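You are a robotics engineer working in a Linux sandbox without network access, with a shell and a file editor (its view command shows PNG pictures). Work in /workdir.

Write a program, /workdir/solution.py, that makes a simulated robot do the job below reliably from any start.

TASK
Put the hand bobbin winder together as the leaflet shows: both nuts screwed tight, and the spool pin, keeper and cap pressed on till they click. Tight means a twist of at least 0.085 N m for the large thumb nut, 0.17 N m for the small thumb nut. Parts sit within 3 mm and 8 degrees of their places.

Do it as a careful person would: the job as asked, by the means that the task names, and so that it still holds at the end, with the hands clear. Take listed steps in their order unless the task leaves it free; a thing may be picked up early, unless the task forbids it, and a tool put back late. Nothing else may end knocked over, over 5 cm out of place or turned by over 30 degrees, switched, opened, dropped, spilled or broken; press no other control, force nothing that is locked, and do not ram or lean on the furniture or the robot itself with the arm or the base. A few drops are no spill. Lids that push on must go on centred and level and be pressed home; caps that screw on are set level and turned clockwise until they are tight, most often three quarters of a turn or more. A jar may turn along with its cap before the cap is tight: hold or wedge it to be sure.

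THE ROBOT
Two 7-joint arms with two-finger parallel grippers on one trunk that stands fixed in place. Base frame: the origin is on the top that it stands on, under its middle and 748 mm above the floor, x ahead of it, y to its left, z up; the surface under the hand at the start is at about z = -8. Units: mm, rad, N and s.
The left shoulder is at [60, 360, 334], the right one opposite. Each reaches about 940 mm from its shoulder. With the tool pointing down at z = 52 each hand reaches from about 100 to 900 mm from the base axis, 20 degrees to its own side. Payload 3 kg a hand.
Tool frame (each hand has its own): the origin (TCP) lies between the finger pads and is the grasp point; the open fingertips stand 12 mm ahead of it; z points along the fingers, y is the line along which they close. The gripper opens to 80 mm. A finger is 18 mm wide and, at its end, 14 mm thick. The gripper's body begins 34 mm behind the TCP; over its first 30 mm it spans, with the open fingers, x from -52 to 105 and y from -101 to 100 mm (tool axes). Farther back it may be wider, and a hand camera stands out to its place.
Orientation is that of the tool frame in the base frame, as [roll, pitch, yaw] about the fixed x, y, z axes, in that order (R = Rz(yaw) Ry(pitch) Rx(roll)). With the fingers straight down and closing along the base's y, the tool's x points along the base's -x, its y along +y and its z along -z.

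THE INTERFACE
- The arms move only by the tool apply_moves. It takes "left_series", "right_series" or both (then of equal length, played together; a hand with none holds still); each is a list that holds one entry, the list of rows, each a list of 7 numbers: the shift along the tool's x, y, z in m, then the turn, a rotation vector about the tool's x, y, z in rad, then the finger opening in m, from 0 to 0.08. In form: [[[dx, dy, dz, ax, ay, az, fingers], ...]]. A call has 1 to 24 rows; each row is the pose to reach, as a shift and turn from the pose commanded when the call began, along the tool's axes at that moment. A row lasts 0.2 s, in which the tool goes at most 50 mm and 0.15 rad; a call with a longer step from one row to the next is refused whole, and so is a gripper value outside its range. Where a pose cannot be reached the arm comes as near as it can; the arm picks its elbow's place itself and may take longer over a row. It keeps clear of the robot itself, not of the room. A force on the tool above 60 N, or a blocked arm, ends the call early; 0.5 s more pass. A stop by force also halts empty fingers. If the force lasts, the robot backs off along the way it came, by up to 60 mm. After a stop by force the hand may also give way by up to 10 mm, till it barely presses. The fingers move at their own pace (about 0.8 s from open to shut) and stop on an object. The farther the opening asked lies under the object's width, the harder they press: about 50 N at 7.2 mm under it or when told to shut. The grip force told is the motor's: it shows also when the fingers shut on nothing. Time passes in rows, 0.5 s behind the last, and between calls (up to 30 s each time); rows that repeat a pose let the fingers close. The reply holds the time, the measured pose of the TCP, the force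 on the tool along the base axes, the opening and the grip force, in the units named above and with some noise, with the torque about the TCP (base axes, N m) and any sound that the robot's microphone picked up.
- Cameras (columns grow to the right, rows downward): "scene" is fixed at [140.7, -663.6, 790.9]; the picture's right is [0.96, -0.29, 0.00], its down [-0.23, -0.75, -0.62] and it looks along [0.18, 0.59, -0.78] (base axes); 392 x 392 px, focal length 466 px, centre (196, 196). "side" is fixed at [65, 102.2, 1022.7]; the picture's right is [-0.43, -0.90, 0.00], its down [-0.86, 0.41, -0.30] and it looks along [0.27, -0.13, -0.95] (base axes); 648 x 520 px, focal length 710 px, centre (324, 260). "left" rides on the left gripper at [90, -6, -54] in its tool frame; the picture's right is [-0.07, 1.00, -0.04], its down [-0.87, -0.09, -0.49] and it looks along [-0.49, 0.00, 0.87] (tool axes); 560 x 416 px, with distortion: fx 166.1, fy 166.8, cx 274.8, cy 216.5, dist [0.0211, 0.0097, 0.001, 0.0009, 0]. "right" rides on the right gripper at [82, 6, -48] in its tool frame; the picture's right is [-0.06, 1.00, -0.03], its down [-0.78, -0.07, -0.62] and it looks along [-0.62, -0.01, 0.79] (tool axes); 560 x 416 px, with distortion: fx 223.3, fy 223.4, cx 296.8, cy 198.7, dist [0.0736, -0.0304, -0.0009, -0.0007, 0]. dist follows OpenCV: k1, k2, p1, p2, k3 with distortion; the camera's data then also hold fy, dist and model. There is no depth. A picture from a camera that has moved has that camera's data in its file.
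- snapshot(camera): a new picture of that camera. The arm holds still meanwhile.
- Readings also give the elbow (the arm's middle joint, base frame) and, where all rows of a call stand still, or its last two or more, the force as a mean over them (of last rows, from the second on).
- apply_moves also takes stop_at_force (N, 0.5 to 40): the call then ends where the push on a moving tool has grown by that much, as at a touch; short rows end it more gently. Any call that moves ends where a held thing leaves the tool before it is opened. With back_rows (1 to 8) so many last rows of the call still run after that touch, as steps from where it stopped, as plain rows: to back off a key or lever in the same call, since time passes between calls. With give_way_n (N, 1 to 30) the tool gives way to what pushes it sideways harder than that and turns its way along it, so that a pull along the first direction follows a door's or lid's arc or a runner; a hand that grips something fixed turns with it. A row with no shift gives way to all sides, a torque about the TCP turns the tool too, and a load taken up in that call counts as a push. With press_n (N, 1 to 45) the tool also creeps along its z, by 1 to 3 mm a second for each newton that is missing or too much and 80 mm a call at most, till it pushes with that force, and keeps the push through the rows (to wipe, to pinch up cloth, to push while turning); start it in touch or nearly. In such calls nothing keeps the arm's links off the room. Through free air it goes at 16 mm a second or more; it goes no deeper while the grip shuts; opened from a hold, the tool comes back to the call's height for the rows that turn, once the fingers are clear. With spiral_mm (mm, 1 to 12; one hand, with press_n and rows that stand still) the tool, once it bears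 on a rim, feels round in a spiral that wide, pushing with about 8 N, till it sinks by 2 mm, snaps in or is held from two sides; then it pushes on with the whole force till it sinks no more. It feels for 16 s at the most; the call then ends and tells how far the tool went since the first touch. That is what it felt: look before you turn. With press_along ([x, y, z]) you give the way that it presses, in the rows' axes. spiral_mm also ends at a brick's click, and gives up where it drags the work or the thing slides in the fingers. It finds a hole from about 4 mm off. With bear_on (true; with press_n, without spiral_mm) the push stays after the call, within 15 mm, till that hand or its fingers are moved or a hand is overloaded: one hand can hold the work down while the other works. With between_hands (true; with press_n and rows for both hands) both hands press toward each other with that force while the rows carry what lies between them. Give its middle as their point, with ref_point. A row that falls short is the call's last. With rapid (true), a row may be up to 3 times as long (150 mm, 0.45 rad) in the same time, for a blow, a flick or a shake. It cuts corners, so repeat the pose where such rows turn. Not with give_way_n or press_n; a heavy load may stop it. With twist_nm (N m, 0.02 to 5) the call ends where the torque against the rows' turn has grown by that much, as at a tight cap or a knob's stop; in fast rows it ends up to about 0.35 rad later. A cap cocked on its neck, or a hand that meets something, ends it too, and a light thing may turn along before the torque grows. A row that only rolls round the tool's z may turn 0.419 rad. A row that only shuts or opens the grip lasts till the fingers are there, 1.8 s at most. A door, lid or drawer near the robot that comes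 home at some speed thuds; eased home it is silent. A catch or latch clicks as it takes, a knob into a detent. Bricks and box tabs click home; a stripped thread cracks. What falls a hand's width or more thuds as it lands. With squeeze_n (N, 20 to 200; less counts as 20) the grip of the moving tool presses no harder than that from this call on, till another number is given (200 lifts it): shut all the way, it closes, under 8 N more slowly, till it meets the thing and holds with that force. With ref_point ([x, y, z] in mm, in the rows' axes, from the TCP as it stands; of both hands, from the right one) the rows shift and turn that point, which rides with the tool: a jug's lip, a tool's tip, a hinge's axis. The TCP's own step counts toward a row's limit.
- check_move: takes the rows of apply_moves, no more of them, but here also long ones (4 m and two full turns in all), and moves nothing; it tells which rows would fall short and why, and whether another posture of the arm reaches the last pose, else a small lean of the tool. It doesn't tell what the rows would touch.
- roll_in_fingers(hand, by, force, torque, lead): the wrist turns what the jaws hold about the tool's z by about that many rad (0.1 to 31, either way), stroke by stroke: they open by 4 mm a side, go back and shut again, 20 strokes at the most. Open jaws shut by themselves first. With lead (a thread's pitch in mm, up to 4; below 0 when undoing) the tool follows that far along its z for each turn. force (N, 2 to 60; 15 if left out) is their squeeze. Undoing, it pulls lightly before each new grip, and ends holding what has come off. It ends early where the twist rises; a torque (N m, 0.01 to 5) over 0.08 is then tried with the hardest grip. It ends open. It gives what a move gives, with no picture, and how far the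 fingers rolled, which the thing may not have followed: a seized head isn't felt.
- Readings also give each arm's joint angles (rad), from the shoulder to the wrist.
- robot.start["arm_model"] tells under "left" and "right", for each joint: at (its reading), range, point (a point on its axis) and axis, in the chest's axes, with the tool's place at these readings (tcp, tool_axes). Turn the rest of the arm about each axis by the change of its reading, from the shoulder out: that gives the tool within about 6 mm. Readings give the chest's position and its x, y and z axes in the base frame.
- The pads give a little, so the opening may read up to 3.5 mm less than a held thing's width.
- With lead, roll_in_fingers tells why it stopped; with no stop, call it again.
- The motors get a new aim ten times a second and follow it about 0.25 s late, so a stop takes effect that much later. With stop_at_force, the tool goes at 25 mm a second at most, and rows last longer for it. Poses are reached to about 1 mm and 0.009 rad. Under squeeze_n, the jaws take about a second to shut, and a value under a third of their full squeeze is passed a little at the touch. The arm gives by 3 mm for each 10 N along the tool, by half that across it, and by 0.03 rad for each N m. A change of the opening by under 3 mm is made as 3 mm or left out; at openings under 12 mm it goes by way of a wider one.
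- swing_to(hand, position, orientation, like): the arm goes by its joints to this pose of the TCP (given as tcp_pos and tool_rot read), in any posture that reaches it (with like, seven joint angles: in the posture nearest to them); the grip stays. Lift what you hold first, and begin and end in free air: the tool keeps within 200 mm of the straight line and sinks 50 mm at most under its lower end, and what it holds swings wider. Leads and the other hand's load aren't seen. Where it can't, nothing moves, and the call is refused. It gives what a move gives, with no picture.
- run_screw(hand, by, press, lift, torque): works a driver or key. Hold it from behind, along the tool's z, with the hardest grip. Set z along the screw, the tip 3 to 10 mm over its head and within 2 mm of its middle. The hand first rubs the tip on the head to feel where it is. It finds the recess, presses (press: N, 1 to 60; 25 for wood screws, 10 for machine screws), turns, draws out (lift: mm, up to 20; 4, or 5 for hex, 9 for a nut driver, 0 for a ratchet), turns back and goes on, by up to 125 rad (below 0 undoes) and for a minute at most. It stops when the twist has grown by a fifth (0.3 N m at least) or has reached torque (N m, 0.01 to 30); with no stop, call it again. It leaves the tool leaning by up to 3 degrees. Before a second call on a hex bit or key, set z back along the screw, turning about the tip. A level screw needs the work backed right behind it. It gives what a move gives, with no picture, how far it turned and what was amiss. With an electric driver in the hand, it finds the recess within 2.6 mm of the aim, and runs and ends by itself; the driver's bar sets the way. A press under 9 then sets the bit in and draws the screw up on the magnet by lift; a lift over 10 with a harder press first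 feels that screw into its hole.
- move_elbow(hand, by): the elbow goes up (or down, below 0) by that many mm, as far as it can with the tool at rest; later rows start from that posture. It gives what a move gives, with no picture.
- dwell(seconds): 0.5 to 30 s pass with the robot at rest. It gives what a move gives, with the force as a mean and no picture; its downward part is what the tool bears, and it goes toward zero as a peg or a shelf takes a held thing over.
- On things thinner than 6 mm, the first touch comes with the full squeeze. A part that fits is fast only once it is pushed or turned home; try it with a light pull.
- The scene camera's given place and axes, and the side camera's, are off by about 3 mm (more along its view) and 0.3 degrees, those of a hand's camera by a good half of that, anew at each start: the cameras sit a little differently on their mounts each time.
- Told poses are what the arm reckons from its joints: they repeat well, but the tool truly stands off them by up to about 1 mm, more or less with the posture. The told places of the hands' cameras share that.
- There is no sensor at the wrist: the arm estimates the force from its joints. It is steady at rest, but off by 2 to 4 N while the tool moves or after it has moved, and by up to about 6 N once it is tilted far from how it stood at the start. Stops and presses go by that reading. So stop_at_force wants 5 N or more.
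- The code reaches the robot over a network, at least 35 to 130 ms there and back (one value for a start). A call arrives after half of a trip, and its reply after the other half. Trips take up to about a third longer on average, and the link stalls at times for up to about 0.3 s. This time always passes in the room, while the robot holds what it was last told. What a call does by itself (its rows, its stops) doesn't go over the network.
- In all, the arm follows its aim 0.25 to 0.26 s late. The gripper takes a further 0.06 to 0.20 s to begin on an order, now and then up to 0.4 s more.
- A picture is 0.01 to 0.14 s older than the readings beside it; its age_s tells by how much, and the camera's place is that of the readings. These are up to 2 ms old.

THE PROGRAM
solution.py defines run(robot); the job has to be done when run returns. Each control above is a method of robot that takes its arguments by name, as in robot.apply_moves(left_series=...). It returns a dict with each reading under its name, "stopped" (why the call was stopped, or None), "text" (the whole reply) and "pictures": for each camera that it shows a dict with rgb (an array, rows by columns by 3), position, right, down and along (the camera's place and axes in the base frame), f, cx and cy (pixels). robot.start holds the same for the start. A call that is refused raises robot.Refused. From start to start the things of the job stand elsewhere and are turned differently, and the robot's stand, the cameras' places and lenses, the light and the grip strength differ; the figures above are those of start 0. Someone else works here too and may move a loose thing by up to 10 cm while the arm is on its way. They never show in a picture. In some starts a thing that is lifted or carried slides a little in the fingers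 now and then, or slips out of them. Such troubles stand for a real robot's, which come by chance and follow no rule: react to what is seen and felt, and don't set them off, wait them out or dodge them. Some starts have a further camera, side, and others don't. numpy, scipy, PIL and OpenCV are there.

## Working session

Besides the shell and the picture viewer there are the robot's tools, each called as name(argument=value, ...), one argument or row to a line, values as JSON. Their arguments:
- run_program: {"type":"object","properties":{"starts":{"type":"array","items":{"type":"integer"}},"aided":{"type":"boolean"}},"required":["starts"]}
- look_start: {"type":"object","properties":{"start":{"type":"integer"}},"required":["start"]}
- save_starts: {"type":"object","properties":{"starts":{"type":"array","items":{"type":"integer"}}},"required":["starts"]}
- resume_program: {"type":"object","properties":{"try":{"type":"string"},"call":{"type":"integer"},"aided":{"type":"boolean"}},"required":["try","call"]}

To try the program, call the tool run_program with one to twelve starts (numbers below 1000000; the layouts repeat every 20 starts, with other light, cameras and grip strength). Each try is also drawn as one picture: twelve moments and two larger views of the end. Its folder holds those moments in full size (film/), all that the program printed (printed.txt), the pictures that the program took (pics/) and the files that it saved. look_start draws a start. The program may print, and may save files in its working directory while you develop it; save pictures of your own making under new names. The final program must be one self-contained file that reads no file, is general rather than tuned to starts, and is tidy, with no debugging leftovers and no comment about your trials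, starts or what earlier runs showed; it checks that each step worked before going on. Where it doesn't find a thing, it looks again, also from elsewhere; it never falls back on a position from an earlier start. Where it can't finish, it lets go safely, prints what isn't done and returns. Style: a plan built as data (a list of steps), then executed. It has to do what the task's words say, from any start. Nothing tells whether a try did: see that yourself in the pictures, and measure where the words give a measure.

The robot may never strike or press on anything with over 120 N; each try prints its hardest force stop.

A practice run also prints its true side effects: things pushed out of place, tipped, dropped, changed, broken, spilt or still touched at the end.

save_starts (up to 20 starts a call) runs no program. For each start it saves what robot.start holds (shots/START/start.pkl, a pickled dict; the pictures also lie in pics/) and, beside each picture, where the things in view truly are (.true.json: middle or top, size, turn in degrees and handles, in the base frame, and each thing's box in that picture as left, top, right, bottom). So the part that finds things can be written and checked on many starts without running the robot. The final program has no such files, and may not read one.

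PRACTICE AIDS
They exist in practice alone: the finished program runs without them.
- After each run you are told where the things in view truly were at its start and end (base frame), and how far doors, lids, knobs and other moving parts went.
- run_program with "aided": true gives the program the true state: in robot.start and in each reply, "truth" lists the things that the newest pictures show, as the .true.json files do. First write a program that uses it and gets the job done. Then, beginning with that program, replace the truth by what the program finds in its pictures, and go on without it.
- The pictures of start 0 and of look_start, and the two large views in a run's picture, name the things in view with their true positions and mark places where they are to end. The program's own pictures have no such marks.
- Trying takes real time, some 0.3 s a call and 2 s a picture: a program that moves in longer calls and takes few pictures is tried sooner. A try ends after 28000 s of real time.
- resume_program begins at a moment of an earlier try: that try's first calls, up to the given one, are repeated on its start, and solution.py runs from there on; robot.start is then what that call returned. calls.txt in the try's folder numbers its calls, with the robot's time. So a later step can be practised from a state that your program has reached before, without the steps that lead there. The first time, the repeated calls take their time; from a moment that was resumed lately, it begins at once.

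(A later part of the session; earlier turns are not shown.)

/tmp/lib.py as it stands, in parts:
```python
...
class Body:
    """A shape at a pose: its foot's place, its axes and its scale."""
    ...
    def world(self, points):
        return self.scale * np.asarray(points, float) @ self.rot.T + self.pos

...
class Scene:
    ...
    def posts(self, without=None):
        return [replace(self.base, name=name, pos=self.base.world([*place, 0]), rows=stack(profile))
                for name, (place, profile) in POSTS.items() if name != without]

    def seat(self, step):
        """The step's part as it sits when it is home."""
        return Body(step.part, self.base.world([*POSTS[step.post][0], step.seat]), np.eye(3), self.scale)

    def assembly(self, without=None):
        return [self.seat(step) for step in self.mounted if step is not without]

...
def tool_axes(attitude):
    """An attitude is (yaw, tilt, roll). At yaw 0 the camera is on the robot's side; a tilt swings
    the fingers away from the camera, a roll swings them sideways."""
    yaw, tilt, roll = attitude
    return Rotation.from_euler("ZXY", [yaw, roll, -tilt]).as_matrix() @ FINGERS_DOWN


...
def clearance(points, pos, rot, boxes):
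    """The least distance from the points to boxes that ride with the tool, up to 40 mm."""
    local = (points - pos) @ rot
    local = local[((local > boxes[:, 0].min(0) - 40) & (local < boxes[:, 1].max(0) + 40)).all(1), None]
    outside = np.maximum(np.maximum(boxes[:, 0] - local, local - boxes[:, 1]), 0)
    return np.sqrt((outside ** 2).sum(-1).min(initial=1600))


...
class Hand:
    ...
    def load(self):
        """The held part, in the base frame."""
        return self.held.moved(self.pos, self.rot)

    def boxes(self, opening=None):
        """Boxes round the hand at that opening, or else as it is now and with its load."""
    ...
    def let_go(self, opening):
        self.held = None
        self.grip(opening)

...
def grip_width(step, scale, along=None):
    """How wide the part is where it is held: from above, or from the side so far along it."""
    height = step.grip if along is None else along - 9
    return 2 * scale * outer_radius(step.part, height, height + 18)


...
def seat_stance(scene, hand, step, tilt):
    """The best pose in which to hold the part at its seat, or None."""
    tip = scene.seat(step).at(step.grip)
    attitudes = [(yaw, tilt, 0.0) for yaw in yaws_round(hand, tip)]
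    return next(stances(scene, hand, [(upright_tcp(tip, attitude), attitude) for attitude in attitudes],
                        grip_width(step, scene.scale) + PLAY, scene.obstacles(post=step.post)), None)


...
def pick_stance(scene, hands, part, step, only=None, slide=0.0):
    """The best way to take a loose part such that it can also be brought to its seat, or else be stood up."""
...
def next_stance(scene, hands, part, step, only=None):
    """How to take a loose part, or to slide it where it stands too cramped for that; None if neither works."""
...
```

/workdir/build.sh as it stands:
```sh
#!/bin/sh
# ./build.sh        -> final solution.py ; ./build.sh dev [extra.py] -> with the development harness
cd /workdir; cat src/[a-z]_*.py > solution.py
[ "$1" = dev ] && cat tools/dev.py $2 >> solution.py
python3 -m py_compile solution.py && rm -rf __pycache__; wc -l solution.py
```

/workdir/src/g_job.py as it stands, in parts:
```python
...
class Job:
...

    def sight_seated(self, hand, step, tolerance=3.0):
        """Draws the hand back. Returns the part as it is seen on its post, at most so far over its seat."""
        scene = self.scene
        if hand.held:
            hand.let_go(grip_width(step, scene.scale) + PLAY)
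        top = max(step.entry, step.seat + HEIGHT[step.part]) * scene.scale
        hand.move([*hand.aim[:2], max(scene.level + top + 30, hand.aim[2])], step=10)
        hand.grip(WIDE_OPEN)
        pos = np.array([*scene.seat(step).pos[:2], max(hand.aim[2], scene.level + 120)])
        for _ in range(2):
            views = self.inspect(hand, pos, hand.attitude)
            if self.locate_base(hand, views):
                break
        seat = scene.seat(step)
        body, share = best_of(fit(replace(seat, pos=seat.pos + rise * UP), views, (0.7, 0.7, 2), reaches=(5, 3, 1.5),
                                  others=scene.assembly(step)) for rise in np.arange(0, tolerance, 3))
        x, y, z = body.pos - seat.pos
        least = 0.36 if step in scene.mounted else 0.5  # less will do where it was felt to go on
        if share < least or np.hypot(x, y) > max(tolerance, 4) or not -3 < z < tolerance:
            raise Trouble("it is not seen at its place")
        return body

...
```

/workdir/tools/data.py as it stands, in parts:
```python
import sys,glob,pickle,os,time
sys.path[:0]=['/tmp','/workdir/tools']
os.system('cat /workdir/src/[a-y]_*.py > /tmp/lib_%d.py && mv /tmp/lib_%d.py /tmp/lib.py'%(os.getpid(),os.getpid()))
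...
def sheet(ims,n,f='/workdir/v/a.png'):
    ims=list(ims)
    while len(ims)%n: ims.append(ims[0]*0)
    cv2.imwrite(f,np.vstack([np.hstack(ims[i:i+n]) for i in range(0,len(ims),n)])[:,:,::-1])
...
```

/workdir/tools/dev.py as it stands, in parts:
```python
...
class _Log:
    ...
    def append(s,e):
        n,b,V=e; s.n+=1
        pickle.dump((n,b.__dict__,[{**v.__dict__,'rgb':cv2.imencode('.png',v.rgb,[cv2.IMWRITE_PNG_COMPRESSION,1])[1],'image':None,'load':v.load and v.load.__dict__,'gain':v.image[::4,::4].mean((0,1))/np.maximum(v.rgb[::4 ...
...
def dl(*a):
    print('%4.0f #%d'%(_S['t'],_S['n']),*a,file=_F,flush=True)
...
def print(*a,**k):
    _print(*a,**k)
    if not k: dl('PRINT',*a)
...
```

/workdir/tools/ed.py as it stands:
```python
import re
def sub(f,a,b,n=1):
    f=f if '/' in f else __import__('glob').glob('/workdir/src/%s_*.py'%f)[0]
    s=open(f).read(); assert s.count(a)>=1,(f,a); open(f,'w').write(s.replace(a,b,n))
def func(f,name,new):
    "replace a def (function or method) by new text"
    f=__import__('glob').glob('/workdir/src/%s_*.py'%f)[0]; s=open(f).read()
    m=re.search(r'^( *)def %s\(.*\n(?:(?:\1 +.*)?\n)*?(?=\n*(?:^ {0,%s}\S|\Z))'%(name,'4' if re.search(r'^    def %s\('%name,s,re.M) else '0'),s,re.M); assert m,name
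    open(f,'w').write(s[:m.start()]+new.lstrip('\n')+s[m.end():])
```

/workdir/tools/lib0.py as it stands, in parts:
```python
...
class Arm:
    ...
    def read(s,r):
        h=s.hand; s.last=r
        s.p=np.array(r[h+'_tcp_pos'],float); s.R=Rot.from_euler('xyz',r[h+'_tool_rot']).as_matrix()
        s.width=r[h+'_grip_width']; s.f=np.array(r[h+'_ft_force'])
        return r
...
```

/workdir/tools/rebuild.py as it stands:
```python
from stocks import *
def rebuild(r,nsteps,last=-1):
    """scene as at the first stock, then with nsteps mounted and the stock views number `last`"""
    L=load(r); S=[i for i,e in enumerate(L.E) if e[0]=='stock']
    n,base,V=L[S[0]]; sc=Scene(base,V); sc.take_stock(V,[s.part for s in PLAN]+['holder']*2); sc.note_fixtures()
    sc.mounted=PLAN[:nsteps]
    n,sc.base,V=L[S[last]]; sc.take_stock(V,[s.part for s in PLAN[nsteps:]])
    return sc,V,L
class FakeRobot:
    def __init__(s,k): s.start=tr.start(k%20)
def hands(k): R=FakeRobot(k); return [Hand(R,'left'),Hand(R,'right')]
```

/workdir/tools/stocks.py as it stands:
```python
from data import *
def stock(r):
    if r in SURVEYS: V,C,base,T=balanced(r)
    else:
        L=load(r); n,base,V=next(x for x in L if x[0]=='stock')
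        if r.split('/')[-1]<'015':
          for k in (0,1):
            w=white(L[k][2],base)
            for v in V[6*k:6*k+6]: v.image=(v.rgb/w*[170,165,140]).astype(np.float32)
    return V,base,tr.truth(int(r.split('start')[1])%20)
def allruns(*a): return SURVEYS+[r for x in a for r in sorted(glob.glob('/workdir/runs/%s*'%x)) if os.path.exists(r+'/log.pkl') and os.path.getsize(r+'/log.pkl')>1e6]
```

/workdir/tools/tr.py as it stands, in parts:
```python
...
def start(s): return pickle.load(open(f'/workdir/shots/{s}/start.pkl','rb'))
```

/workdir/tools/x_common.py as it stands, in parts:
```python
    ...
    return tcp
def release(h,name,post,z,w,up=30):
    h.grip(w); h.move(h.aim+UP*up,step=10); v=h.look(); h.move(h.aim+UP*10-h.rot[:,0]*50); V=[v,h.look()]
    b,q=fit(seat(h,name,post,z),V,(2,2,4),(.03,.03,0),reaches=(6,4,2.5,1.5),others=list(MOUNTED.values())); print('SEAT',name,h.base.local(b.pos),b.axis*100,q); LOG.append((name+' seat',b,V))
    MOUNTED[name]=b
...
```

resume_program(
  try="061_start286",
  call=305,
  aided=true,
)

```text
start 286: the program ran to its end; ended at 654 s after 7 calls; force stops 0; side effects: the hand isn't clear of handwinder keeper; picture: runs/063_start286/film.png
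truly, at the start (base frame, mm): crank wheel middle [454.0, -252.0, 24.0], turned -55.0 degrees; drive spindle middle [494.0, 58.0, 37.0], turned 119.0 degrees; long-arm bobbin middle [452.0, -396.0, 11.0], turned 31.0 degrees; tension disc middle [350.0, 210.0, 20.0], turned -93.0 degrees; tension disc middle [343.0, 276.0, 20.0], turned 77.0 degrees; tension spring middle [477.0, -323.0, 14.0], turned -148.0 degrees; large spool middle [443.0, 35.0, 35.0], turned 171.0 degrees; large thumb nut middle [498.0, -406.0, 13.0], turned -148.0 degrees; bobbin keeper middle [277.0, 304.0, 13.0], turned -153.0 degrees; small thumb nut middle [491.0, 229.0, 13.0], turned 37.0 degrees; spool pin middle [454.0, 348.0, 18.0], turned 66.0 degrees; spool cap middle [320.0, -345.0, 14.0], turned -33.0 degrees; bobbin winder leaflet middle [636.0, 6.0, 129.0], turned -84.0 degrees; project board middle [375.0, -35.0, 10.0], turned -84.0 degrees; winder base middle [342.0, -38.0, 43.0], turned -84.0 degrees
truly, at the end (base frame, mm): crank wheel middle [350.0, -87.0, 57.0], turned -61.0 degrees; drive spindle middle [317.0, -31.0, 58.0], turned 74.0 degrees; long-arm bobbin middle [317.0, -31.0, 75.0], turned 111.0 degrees; tension disc middle [350.0, 210.0, 20.0], turned -93.0 degrees; tension disc middle [343.0, 276.0, 20.0], turned 77.0 degrees; tension spring middle [477.0, -323.0, 14.0], turned -148.0 degrees; large spool middle [443.0, 35.0, 35.0], turned 171.0 degrees; large thumb nut middle [349.0, -87.0, 75.0], turned -81.0 degrees; bobbin keeper middle [317.0, -31.0, 89.0], turned -125.0 degrees; small thumb nut middle [491.0, 229.0, 13.0], turned 37.0 degrees; spool pin middle [456.0, 347.0, 18.0], turned 25.0 degrees; spool cap middle [320.0, -345.0, 14.0], turned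 -33.0 degrees; winder base middle [341.0, -40.0, 43.0], turned -85.0 degrees; project board middle [375.0, -35.0, 10.0], turned -84.0 degrees; bobbin winder leaflet middle [636.0, 6.0, 129.0], turned -84.0 degrees
a [316.5, -31.4, 99.8] [('bobbin keeper', [317.0, -32.0, 91.0], 0), ('drive spindle', [317.0, -31.0, 58.0], 0)]
b0 [316.5, -31.4, 99.8] [('bobbin keeper', [317.0, -31.0, 89.0], 0), ('drive spindle', [317.0, -31.0, 58.0], 0)]
b1 [316.5, -31.4, 99.8] [('bobbin keeper', [317.0, -31.0, 89.0], 0), ('drive spindle', [317.0, -31.0, 58.0], 0)]
c [316.5, -31.4, 99.8] [('bobbin keeper', [317.0, -31.0, 89.0], 0), ('drive spindle', [317.0, -31.0, 58.0], 0)]
```

```bash
cd /workdir && cat > tools/probe.py <<'E'
import numpy as np, cv2
def run(robot):
    def show(tag):
        r = robot.snapshot(camera="right")
        T = {t['name']: t for t in r['truth']}
        print(tag, robot.start['right_tcp_pos'], robot.start['right_grip_width'], [(n, np.round(T[n]['centre'], 1).tolist(), T[n]['tilt']) for n in ('bobbin keeper',) if n in T])
        cv2.imwrite('probe_%s.png' % tag, r['pictures']['right']['rgb'][:, :, ::-1])
    show('a')
    robot.dwell(seconds=1); show('c')
E
cp tools/probe.py solution.py
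```

```text
(no output)
```

resume_program(
  try="061_start286",
  call=307,
  aided=true,
)

```text
start 286: the program ran to its end; ended at 654 s after 3 calls; force stops 0; side effects: none; picture: runs/064_start286/film.png
truly, at the start (base frame, mm): crank wheel middle [454.0, -252.0, 24.0], turned -55.0 degrees; drive spindle middle [494.0, 58.0, 37.0], turned 119.0 degrees; long-arm bobbin middle [452.0, -396.0, 11.0], turned 31.0 degrees; tension disc middle [350.0, 210.0, 20.0], turned -93.0 degrees; tension disc middle [343.0, 276.0, 20.0], turned 77.0 degrees; tension spring middle [477.0, -323.0, 14.0], turned -148.0 degrees; large spool middle [443.0, 35.0, 35.0], turned 171.0 degrees; large thumb nut middle [498.0, -406.0, 13.0], turned -148.0 degrees; bobbin keeper middle [277.0, 304.0, 13.0], turned -153.0 degrees; small thumb nut middle [491.0, 229.0, 13.0], turned 37.0 degrees; spool pin middle [454.0, 348.0, 18.0], turned 66.0 degrees; spool cap middle [320.0, -345.0, 14.0], turned -33.0 degrees; bobbin winder leaflet middle [636.0, 6.0, 129.0], turned -84.0 degrees; project board middle [375.0, -35.0, 10.0], turned -84.0 degrees; winder base middle [342.0, -38.0, 43.0], turned -84.0 degrees
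truly, at the end (base frame, mm): crank wheel middle [350.0, -87.0, 57.0], turned -61.0 degrees; drive spindle middle [316.0, -31.0, 58.0], turned 73.0 degrees; long-arm bobbin middle [316.0, -31.0, 75.0], turned 109.0 degrees; tension disc middle [350.0, 210.0, 20.0], turned -93.0 degrees; tension disc middle [343.0, 276.0, 20.0], turned 77.0 degrees; tension spring middle [477.0, -323.0, 14.0], turned -148.0 degrees; large spool middle [443.0, 35.0, 35.0], turned 171.0 degrees; large thumb nut middle [349.0, -87.0, 75.0], turned -81.0 degrees; bobbin keeper middle [386.0, 1.0, 34.0], turned 156.0 degrees; small thumb nut middle [491.0, 229.0, 13.0], turned 37.0 degrees; spool pin middle [456.0, 347.0, 18.0], turned 25.0 degrees; spool cap middle [320.0, -345.0, 14.0], turned -33.0 degrees; winder base middle [341.0, -40.0, 43.0], turned -85.0 degrees; project board middle [375.0, -35.0, 10.0], turned -84.0 degrees; bobbin winder leaflet middle [636.0, 6.0, 129.0], turned -84.0 degrees
a [316.2, -31.6, 123.2] 23.8 [('bobbin keeper', [321.0, -30.0, 114.0], 0)]
c [316.2, -31.6, 123.2] 23.8 [('bobbin keeper', [386.0, 1.0, 34.0], 90)]
```

```bash
cd /workdir && cat > tools/probe.py <<'E'
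import numpy as np, cv2
def run(robot):
    def show(tag):
        r = robot.snapshot(camera="right")
        T = {t['name']: t for t in r['truth']}
        print(tag, [(np.round(T[n]['centre'], 1).tolist(), T[n]['tilt']) for n in ('bobbin keeper',) if n in T])
        cv2.imwrite('probe_%s.png' % tag, r['pictures']['right']['rgb'][:, :, ::-1])
    def mv(rows):
        r = robot.apply_moves(right_series=[rows]); print(r['right_tcp_pos'], r['right_grip_width'], r['right_ft_force'], [l for l in r['text'].split('\n') if not l.startswith(('left','right','chest','time','stops','head'))])
    print(robot.start['right_tcp_pos'], robot.start['right_grip_width'], robot.start['right_ft_force'], [l for l in robot.start['text'].split('\n') if not l.startswith(('left','right','chest','time','stops','head'))])
    show('a')
    mv([[0,0,-0.0078*k,0,0,0,0.0242] for k in (1,2,3)]); show('b')
    robot.dwell(seconds=1); show('c')
E
cp tools/probe.py solution.py
```

```text
(no output)
```

resume_program(
  try="061_start286",
  call=306,
  aided=true,
)

```text
start 286: the program ran to its end; ended at 654 s after 5 calls; force stops 0; side effects: none; picture: runs/065_start286/film.png
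truly, at the start (base frame, mm): crank wheel middle [454.0, -252.0, 24.0], turned -55.0 degrees; drive spindle middle [494.0, 58.0, 37.0], turned 119.0 degrees; long-arm bobbin middle [452.0, -396.0, 11.0], turned 31.0 degrees; tension disc middle [350.0, 210.0, 20.0], turned -93.0 degrees; tension disc middle [343.0, 276.0, 20.0], turned 77.0 degrees; tension spring middle [477.0, -323.0, 14.0], turned -148.0 degrees; large spool middle [443.0, 35.0, 35.0], turned 171.0 degrees; large thumb nut middle [498.0, -406.0, 13.0], turned -148.0 degrees; bobbin keeper middle [277.0, 304.0, 13.0], turned -153.0 degrees; small thumb nut middle [491.0, 229.0, 13.0], turned 37.0 degrees; spool pin middle [454.0, 348.0, 18.0], turned 66.0 degrees; spool cap middle [320.0, -345.0, 14.0], turned -33.0 degrees; bobbin winder leaflet middle [636.0, 6.0, 129.0], turned -84.0 degrees; project board middle [375.0, -35.0, 10.0], turned -84.0 degrees; winder base middle [342.0, -38.0, 43.0], turned -84.0 degrees
truly, at the end (base frame, mm): crank wheel middle [350.0, -87.0, 57.0], turned -61.0 degrees; drive spindle middle [316.0, -31.0, 58.0], turned 73.0 degrees; long-arm bobbin middle [316.0, -31.0, 75.0], turned 109.0 degrees; tension disc middle [350.0, 210.0, 20.0], turned -93.0 degrees; tension disc middle [343.0, 276.0, 20.0], turned 77.0 degrees; tension spring middle [477.0, -323.0, 14.0], turned -148.0 degrees; large spool middle [443.0, 35.0, 35.0], turned 171.0 degrees; large thumb nut middle [349.0, -87.0, 75.0], turned -81.0 degrees; bobbin keeper middle [378.0, -10.0, 33.0], turned -127.0 degrees; small thumb nut middle [491.0, 229.0, 13.0], turned 37.0 degrees; spool pin middle [456.0, 347.0, 18.0], turned 25.0 degrees; spool cap middle [320.0, -345.0, 14.0], turned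 -33.0 degrees; winder base middle [341.0, -40.0, 43.0], turned -85.0 degrees; project board middle [375.0, -35.0, 10.0], turned -84.0 degrees; bobbin winder leaflet middle [636.0, 6.0, 129.0], turned -84.0 degrees
[316.6, -31.4, 99.8] 23.8 [2.4, -1.0, 1.7] []
a [([321.0, -30.0, 91.0], 0)]
[316.1, -31.4, 122.9] 23.8 [0.2, -0.1, 2.1] []
b [([344.0, -22.0, 75.0], 160)]
c [([378.0, -10.0, 33.0], 0)]
```

```bash
cd /workdir && cat > tools/probe.py <<'E'
import numpy as np, cv2
def run(robot):
    def show(tag=None):
        r = robot.snapshot(camera="right")
        T = {t['name']: t for t in r['truth']}
        if tag: cv2.imwrite('probe_%s.png' % tag, r['pictures']['right']['rgb'][:, :, ::-1])
        return [(np.round(T[n]['centre']).astype(int).tolist(), T[n]['tilt']) for n in ('bobbin keeper','drive spindle') if n in T]
    print(show('a'))
    for k in range(8):
        r=robot.dwell(seconds=0.7); print(r['time'], show('b%d'%k), r['right_ft_force'])
E
cp tools/probe.py solution.py
```

```text
(no output)
```

resume_program(
  try="061_start286",
  call=306,
  aided=true,
)

```text
start 286: the program ran to its end; ended at 662 s after 17 calls; force stops 0; side effects: the hand isn't clear of handwinder keeper; picture: runs/066_start286/film.png
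truly, at the start (base frame, mm): crank wheel middle [454.0, -252.0, 24.0], turned -55.0 degrees; drive spindle middle [494.0, 58.0, 37.0], turned 119.0 degrees; long-arm bobbin middle [452.0, -396.0, 11.0], turned 31.0 degrees; tension disc middle [350.0, 210.0, 20.0], turned -93.0 degrees; tension disc middle [343.0, 276.0, 20.0], turned 77.0 degrees; tension spring middle [477.0, -323.0, 14.0], turned -148.0 degrees; large spool middle [443.0, 35.0, 35.0], turned 171.0 degrees; large thumb nut middle [498.0, -406.0, 13.0], turned -148.0 degrees; bobbin keeper middle [277.0, 304.0, 13.0], turned -153.0 degrees; small thumb nut middle [491.0, 229.0, 13.0], turned 37.0 degrees; spool pin middle [454.0, 348.0, 18.0], turned 66.0 degrees; spool cap middle [320.0, -345.0, 14.0], turned -33.0 degrees; bobbin winder leaflet middle [636.0, 6.0, 129.0], turned -84.0 degrees; project board middle [375.0, -35.0, 10.0], turned -84.0 degrees; winder base middle [342.0, -38.0, 43.0], turned -84.0 degrees
truly, at the end (base frame, mm): crank wheel middle [350.0, -87.0, 57.0], turned -61.0 degrees; drive spindle middle [316.0, -31.0, 58.0], turned 73.0 degrees; long-arm bobbin middle [316.0, -31.0, 75.0], turned 109.0 degrees; tension disc middle [350.0, 210.0, 20.0], turned -93.0 degrees; tension disc middle [343.0, 276.0, 20.0], turned 77.0 degrees; tension spring middle [477.0, -323.0, 14.0], turned -148.0 degrees; large spool middle [443.0, 35.0, 35.0], turned 171.0 degrees; large thumb nut middle [349.0, -87.0, 75.0], turned -81.0 degrees; bobbin keeper middle [317.0, -31.0, 89.0], turned -116.0 degrees; small thumb nut middle [491.0, 229.0, 13.0], turned 37.0 degrees; spool pin middle [456.0, 347.0, 18.0], turned 25.0 degrees; spool cap middle [320.0, -345.0, 14.0], turned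 -33.0 degrees; winder base middle [341.0, -40.0, 43.0], turned -85.0 degrees; project board middle [375.0, -35.0, 10.0], turned -84.0 degrees; bobbin winder leaflet middle [636.0, 6.0, 129.0], turned -84.0 degrees
[([321, -30, 91], 0), ([319, -31, 59], 5)]
651.9 [([317, -31, 89], 0), ([316, -31, 58], 0)] [2.7, -1.1, 1.8]
653.4 [([317, -31, 89], 0), ([316, -31, 58], 0)] [2.8, -1.1, 1.8]
654.9 [([317, -31, 89], 0), ([316, -31, 58], 0)] [2.7, -1.1, 1.8]
656.3 [([317, -31, 89], 0), ([316, -31, 58], 0)] [2.7, -1.1, 1.8]
657.8 [([317, -31, 89], 0), ([316, -31, 58], 0)] [2.7, -1.2, 1.8]
659.3 [([317, -31, 89], 0), ([316, -31, 58], 0)] [2.7, -1.2, 1.8]
660.8 [([317, -31, 89], 0), ([316, -31, 58], 0)] [2.7, -1.2, 1.8]
662.2 [([317, -31, 89], 0), ([316, -31, 58], 0)] [2.8, -1.2, 1.8]
```

```bash
cd /workdir && cat > tools/probe.py <<'E'
import numpy as np, cv2
def run(robot):
    def st(tag=None):
        r = robot.snapshot(camera="right")
        T = {t['name']: t for t in r['truth']}
        if tag: cv2.imwrite('probe_%s.png' % tag, r['pictures']['right']['rgb'][:, :, ::-1])
        return np.array(T['bobbin keeper']['centre'])
    def mv(z,w,n=3,**k): return robot.apply_moves(right_series=[[[0,0,z/1000,0,0,0,w/1000]]*n],**k)
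    out=[]
    for k in range(70):
        r=mv(0,24.2); p=st(); t0=r['time']; n=0
        while np.hypot(p[0]-317,p[1]+31)>2 and n<10:
            st('c%d_%d'%(k,n)); r=robot.dwell(seconds=0.5); p=st(); n+=1
        out.append('%.1f'%(r['time']-t0) if n else '.')
        if n>=10: break
        mv(2,24.2,1); r=mv(0,0,3,squeeze_n=200); mv(-2,0,3+(k%3)*8)
    print(' '.join(out), r['right_grip_width'], p)
E
cp tools/probe.py solution.py; ./py <<'E'
ims=[cv2.imread('/workdir/runs/%s'%f)[:,:,::-1] for f in ('063_start286/probe_a.png','066_start286/probe_a.png','066_start286/probe_b0.png','064_start286/probe_a.png')]
sheet([cv2.resize(i[200:310,235:345],(330,330),interpolation=cv2.INTER_CUBIC)[::-1,::-1] for i in ims],4)
E
```

```text
(no output)
```

resume_program(
  try="061_start286",
  call=305,
  aided=true,
)

```text
start 286: the program ran to its end; ended at 1134 s after 380 calls; force stops 0; side effects: handwinder keeper is still touched; picture: runs/067_start286/film.png
truly, at the start (base frame, mm): crank wheel middle [454.0, -252.0, 24.0], turned -55.0 degrees; drive spindle middle [494.0, 58.0, 37.0], turned 119.0 degrees; long-arm bobbin middle [452.0, -396.0, 11.0], turned 31.0 degrees; tension disc middle [350.0, 210.0, 20.0], turned -93.0 degrees; tension disc middle [343.0, 276.0, 20.0], turned 77.0 degrees; tension spring middle [477.0, -323.0, 14.0], turned -148.0 degrees; large spool middle [443.0, 35.0, 35.0], turned 171.0 degrees; large thumb nut middle [498.0, -406.0, 13.0], turned -148.0 degrees; bobbin keeper middle [277.0, 304.0, 13.0], turned -153.0 degrees; small thumb nut middle [491.0, 229.0, 13.0], turned 37.0 degrees; spool pin middle [454.0, 348.0, 18.0], turned 66.0 degrees; spool cap middle [320.0, -345.0, 14.0], turned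 -33.0 degrees; bobbin winder leaflet middle [636.0, 6.0, 129.0], turned -84.0 degrees; project board middle [375.0, -35.0, 10.0], turned -84.0 degrees; winder base middle [342.0, -38.0, 43.0], turned -84.0 degrees
truly, at the end (base frame, mm): crank wheel middle [350.0, -87.0, 57.0], turned -61.0 degrees; drive spindle middle [317.0, -31.0, 58.0], turned 72.0 degrees; long-arm bobbin middle [317.0, -31.0, 75.0], turned 99.0 degrees; tension disc middle [350.0, 210.0, 20.0], turned -93.0 degrees; tension disc middle [343.0, 276.0, 20.0], turned 77.0 degrees; tension spring middle [477.0, -323.0, 14.0], turned -148.0 degrees; large spool middle [443.0, 35.0, 35.0], turned 171.0 degrees; large thumb nut middle [349.0, -87.0, 75.0], turned -81.0 degrees; bobbin keeper middle [317.0, -31.0, 91.0], turned -149.0 degrees; small thumb nut middle [491.0, 229.0, 13.0], turned 37.0 degrees; spool pin middle [456.0, 347.0, 18.0], turned 26.0 degrees; spool cap middle [320.0, -345.0, 14.0], turned -33.0 degrees; winder base middle [341.0, -40.0, 43.0], turned -85.0 degrees; project board middle [375.0, -35.0, 10.0], turned -84.0 degrees; bobbin winder leaflet middle [636.0, 6.0, 129.0], turned -84.0 degrees
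1.5 . . . . . . . . . . . . . . . 2.8 . . . . . . . . . . . . . . . . . . . . . . 1.4 . . . . . . 1.4 . . . . . . . . . . . . . . 1.4 2.8 . 1.4 1.4 . . . . 14.0 [316. -31.  89.]
```

View /workdir/v/a.png

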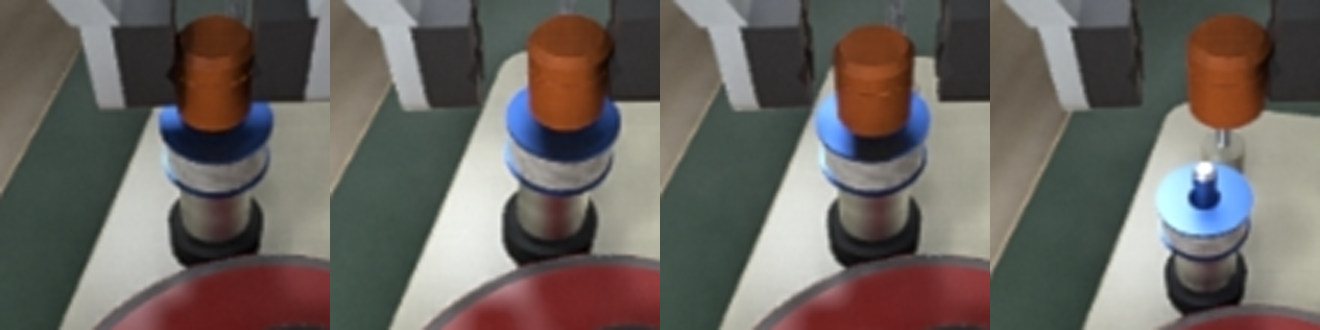

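```bash
cd /workdir && sed -i 's/r=mv(0,24.2); p=st()/r=mv(0,39.2); p=st()/; s/range(70)/range(80)/' tools/probe.py && cp tools/probe.py solution.py
```

```text
(no output)
```

resume_program(
  try="061_start286",
  call=305,
  aided=true,
)

```text
start 286: the program ran to its end; ended at 1239 s after 400 calls; force stops 0; side effects: handwinder keeper is still touched; picture: runs/068_start286/film.png
truly, at the start (base frame, mm): crank wheel middle [454.0, -252.0, 24.0], turned -55.0 degrees; drive spindle middle [494.0, 58.0, 37.0], turned 119.0 degrees; long-arm bobbin middle [452.0, -396.0, 11.0], turned 31.0 degrees; tension disc middle [350.0, 210.0, 20.0], turned -93.0 degrees; tension disc middle [343.0, 276.0, 20.0], turned 77.0 degrees; tension spring middle [477.0, -323.0, 14.0], turned -148.0 degrees; large spool middle [443.0, 35.0, 35.0], turned 171.0 degrees; large thumb nut middle [498.0, -406.0, 13.0], turned -148.0 degrees; bobbin keeper middle [277.0, 304.0, 13.0], turned -153.0 degrees; small thumb nut middle [491.0, 229.0, 13.0], turned 37.0 degrees; spool pin middle [454.0, 348.0, 18.0], turned 66.0 degrees; spool cap middle [320.0, -345.0, 14.0], turned -33.0 degrees; bobbin winder leaflet middle [636.0, 6.0, 129.0], turned -84.0 degrees; project board middle [375.0, -35.0, 10.0], turned -84.0 degrees; winder base middle [342.0, -38.0, 43.0], turned -84.0 degrees
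truly, at the end (base frame, mm): crank wheel middle [350.0, -87.0, 57.0], turned -61.0 degrees; drive spindle middle [317.0, -31.0, 58.0], turned 73.0 degrees; long-arm bobbin middle [317.0, -31.0, 75.0], turned 95.0 degrees; tension disc middle [350.0, 210.0, 20.0], turned -93.0 degrees; tension disc middle [343.0, 276.0, 20.0], turned 77.0 degrees; tension spring middle [477.0, -323.0, 14.0], turned -148.0 degrees; large spool middle [443.0, 35.0, 35.0], turned 171.0 degrees; large thumb nut middle [349.0, -87.0, 75.0], turned -81.0 degrees; bobbin keeper middle [317.0, -31.0, 91.0], turned -129.0 degrees; small thumb nut middle [491.0, 229.0, 13.0], turned 37.0 degrees; spool pin middle [456.0, 347.0, 18.0], turned 26.0 degrees; spool cap middle [320.0, -345.0, 14.0], turned -33.0 degrees; winder base middle [341.0, -40.0, 43.0], turned -85.0 degrees; project board middle [375.0, -35.0, 10.0], turned -84.0 degrees; bobbin winder leaflet middle [636.0, 6.0, 129.0], turned -84.0 degrees
. . . . . . . . . . . . . . . . . . . . . . . . . . . . . . . . . . . . . . . . . . . . . . . . . . . . . . . . . . . . . . . . . . . . . . . . . . . . . . . . 13.9 [317. -31.  89.]
```

```bash
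cd /workdir && cat > tools/mcplate.py <<'E'
# where on the base plate can a dropped part be got at?
from rebuild import *
from multiprocessing import Pool
def setup(k,i):
    sc=pickle.load(open('/workdir/v/scenes/%d.pkl'%k,'rb'))
    for s in PLAN[:i+1]: sc.loose.remove(next(b for b in sc.loose if b.name==s.part))
    sc.mounted=PLAN[:i]; return sc
def one(a):
    k,i,x,y=a; sc=setup(k,i); H=hands(k); st=PLAN[i]
    b=Body(st.part,sc.base.world([x,y,PLATE_TOP]),np.eye(3),sc.scale)
    for o in sc.posts()+sc.assembly():
        if np.linalg.norm((o.pos-b.pos)[:2])<(o.rows[:,2].max()*(o.name!='crank wheel')+47*(o.name=='crank wheel')+RADIUS[st.part])*sc.scale: return ' '
    sc.loose.append(b); s=next_stance(sc,H,b,st)
    return 'X' if not s else 's' if s.slide is not None else '.' if s.cost<7 else 'o'
k=int(sys.argv[1]); X=np.arange(-108,112,12); Y=np.arange(-57,60,12.5)
with Pool(2) as p:
    R=[np.array(p.map(one,[(k,int(i),x,y) for y in Y[::-1] for x in X],chunksize=2)).reshape(len(Y),-1) for i in sys.argv[2:]]
for rows in zip(*R): print(' | '.join(''.join(r) for r in rows))
print([(r=='X').sum().item() for r in R],[(r!=' ').sum().item() for r in R])
E
time ./py 6 4 7 11 < tools/mcplate.py
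```

```text
..........oX   XX.. | ...o..o...XX   XX.. |      XXXXXX      ..
.   osss.X       X. | .   osssoXX      X. |      XXXXX        .
.   .o.oXX        o | .   .ossXX        o |      XXXX         o
.s ....sX         X | .s ..o.sX         X |      XXXX          
.......XX         X | ......oXX         X | X   XXXX           
...os.oX          X | ..ossssX          X | X   XXX            
..  ssX           X | .   ssX           X |      X             
.   ssX          X. | .    sX          X. |                   .
..  sso. XXX    X.. | .    XsX XXX    X.. |      XX          ..
..........oXXXX.... | .. XXss...XXXXXo... | .    XXo.oXX   ....
[26, 33, 35] [104, 100, 50]
real	5m41.148s
user	9m46.499s
sys	1m27.832s
```

```bash
cd /workdir && python3 - <<'E'
import glob,re
for f in sorted(glob.glob('runs/0*/dev.txt')):
    run=f[5:8]
    t=open(f).read().split('\n')
    if any('RES ' in l or 'DROP' in l for l in t): continue
    held=None
    for i,l in enumerate(t):
        if ' held ' in l: held=l.split()[:2]; hi=i
        if 'slipped out' in l and held:
            name=l.split('PRINT ')[1].split(':')[0]
            nxt=next((x for x in t[i:] if 'follow' in x and name in x or 'STEP' in x),'')
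            prev=next((x for x in t[hi:i] if 'thud' in x or 'left the tool' in x),t[i-1])
            m=re.search(r'\[[^]]*\]',prev); n=re.search(r'\[[^]]*\]',nxt)
            print(f[5:17],name,'dt',int(prev.split()[0])-int(held[0]),'calls',int(prev.split()[1][1:])-int(held[1][1:]),m and m[0],'->',n and re.sub(' +',' ',n[0]))
E
```

```text
015_start47/ drive spindle dt 0 calls 0 [403.8, 71.4, 70.2] -> None
024_start58/ spool pin dt 0 calls 0 [388.3, 192.0, 178.9] -> [379.25 296.24 18.75]
029_start74/ large spool dt 0 calls 0 [486.7, 34.7, 160.2] -> [481.08 33.92 36.4 ]
029_start76/ tension disc dt 0 calls 0 [290.9, 93.9, 92.3] -> None
046_start150 tension spring dt 0 calls 0 [445.8, 118.3, 135.0] -> [452.64 175.49 7.97]
047_start160 tension disc dt 0 calls 0 [307.4, 43.5, 54.3] -> None
047_start164 spool cap dt 0 calls 0 [466.0, -38.6, 174.4] -> [487.38 -95.1 18.84]
049_start168 spool pin dt 0 calls 0 [472.7, 325.8, 142.6] -> [360.2 474.91 5.84]
050_start173 large spool dt 0 calls 0 [420.9, 113.4, 185.4] -> [460.95 138.3 34.18]
058_start244 crank wheel dt 0 calls 0 [491.9, -90.5, 143.8] -> [492.53 -89.56 23.95]
058_start244 tension disc dt 0 calls 0 [323.6, 129.1, 97.9] -> None
058_start244 small thumb nut dt 0 calls 0 [411.1, 416.4, 133.3] -> [410.61 416.29 16.64]
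058_start245 tension spring dt 0 calls 0 [309.4, 102.1, 140.1] -> [303.86 125.3 12.39]
061_start285 drive spindle dt 0 calls 0 [396.3, -28.1, 140.2] -> [509.79 -4.92 17.08]
061_start285 drive spindle dt 0 calls 0 [495.4, -6.9, 136.8] -> [489.8 -4.62 17.24]
061_start285 bobbin keeper dt 0 calls 0 [469.3, -270.6, 140.0] -> [ 495.53 -314.39 12.14]
```

```bash
cd /workdir && python3 - <<'E'
import sys; sys.path.insert(0,'/workdir/tools')
from ed import *
s=open('/workdir/src/g_job.py').read()
if 'def release' not in s:
    sub('g','''    def sight_seated(self, hand, step, tolerance=3.0):''','''    def release(self, hand, step):
        """Opens as far as there is room, so that even a loose shaft strips off a part that clings to a pad."""
        least, obstacles = grip_width(step, self.scene.scale) + PLAY, self.scene.obstacles()
        obstacles = obstacles[np.linalg.norm((obstacles - self.scene.seat(step).pos)[:, :2], axis=1) > 22]
        hand.let_go(next((opening for opening in least + np.arange(20, 0, -4)
                          if clearance(obstacles, hand.pos, hand.rot, hand.boxes(opening)) > 3), least))

    def sight_seated(self, hand, step, tolerance=3.0):''')
    sub('g','''        if hand.held:
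            hand.let_go(grip_width(step, scene.scale) + PLAY)
''','''        if hand.held:
            self.release(hand, step)
''')
d=open('/workdir/tools/dev.py').read()
if 'release' not in d: open('/workdir/tools/dev.py','a').write("\nwrapm(Job,'release',lambda r,j,h,st:dl('  released +%.0f'%(h.opening-grip_width(st,j.scene.scale)-PLAY)))\n")
E
./py <<'E'
from rebuild import *
for k in range(0,20,2):
    sc=pickle.load(open('/workdir/v/scenes/%d.pkl'%k,'rb')); H=hands(k); out=[]
    for st in PLAN:
        b=next(b for b in sc.loose if b.name==st.part); s=pick_stance(sc,H,b,st); sc.loose.remove(b)
        h=s.hand if not b.lying else H[s.hand is H[0]]
        t=seat_stance(sc,h,st,0 if b.lying else s.attitude[1]); sc.mounted.append(st)
        least,O=grip_width(st,sc.scale)+PLAY,sc.obstacles(); O=O[np.linalg.norm((O-sc.seat(st).pos)[:,:2],axis=1)>22]
        out.append(next((m for m in range(20,0,-4) if clearance(O,t.pos,tool_axes(t.attitude),h.boxes(least+m))>3),0))
    print(k,round(sc.scale,2),out)
E
```

```text
0 0.93 [0, 0, 20, 20, 20, 20, 20, 20, 20, 20, 20, 20]
2 0.95 [0, 0, 20, 20, 20, 20, 20, 20, 20, 20, 20, 20]
4 0.98 [0, 0, 20, 20, 20, 20, 20, 20, 20, 20, 20, 20]
6 0.95 [0, 0, 20, 20, 20, 20, 20, 20, 20, 20, 20, 20]
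8 0.98 [0, 0, 20, 20, 20, 20, 20, 20, 20, 20, 20, 20]
10 0.95 [0, 0, 20, 20, 20, 20, 20, 20, 20, 20, 20, 20]
12 0.96 [0, 0, 20, 20, 20, 20, 20, 20, 20, 20, 20, 20]
14 0.96 [0, 0, 20, 20, 20, 20, 20, 20, 20, 20, 20, 20]
16 0.97 [0, 0, 20, 20, 20, 20, 20, 20, 20, 20, 20, 20]
18 1.0 [0, 0, 20, 20, 20, 20, 20, 20, 20, 20, 20, 20]
```

```bash
cd /workdir; ./build.sh dev
```

```text
1877 solution.py
```

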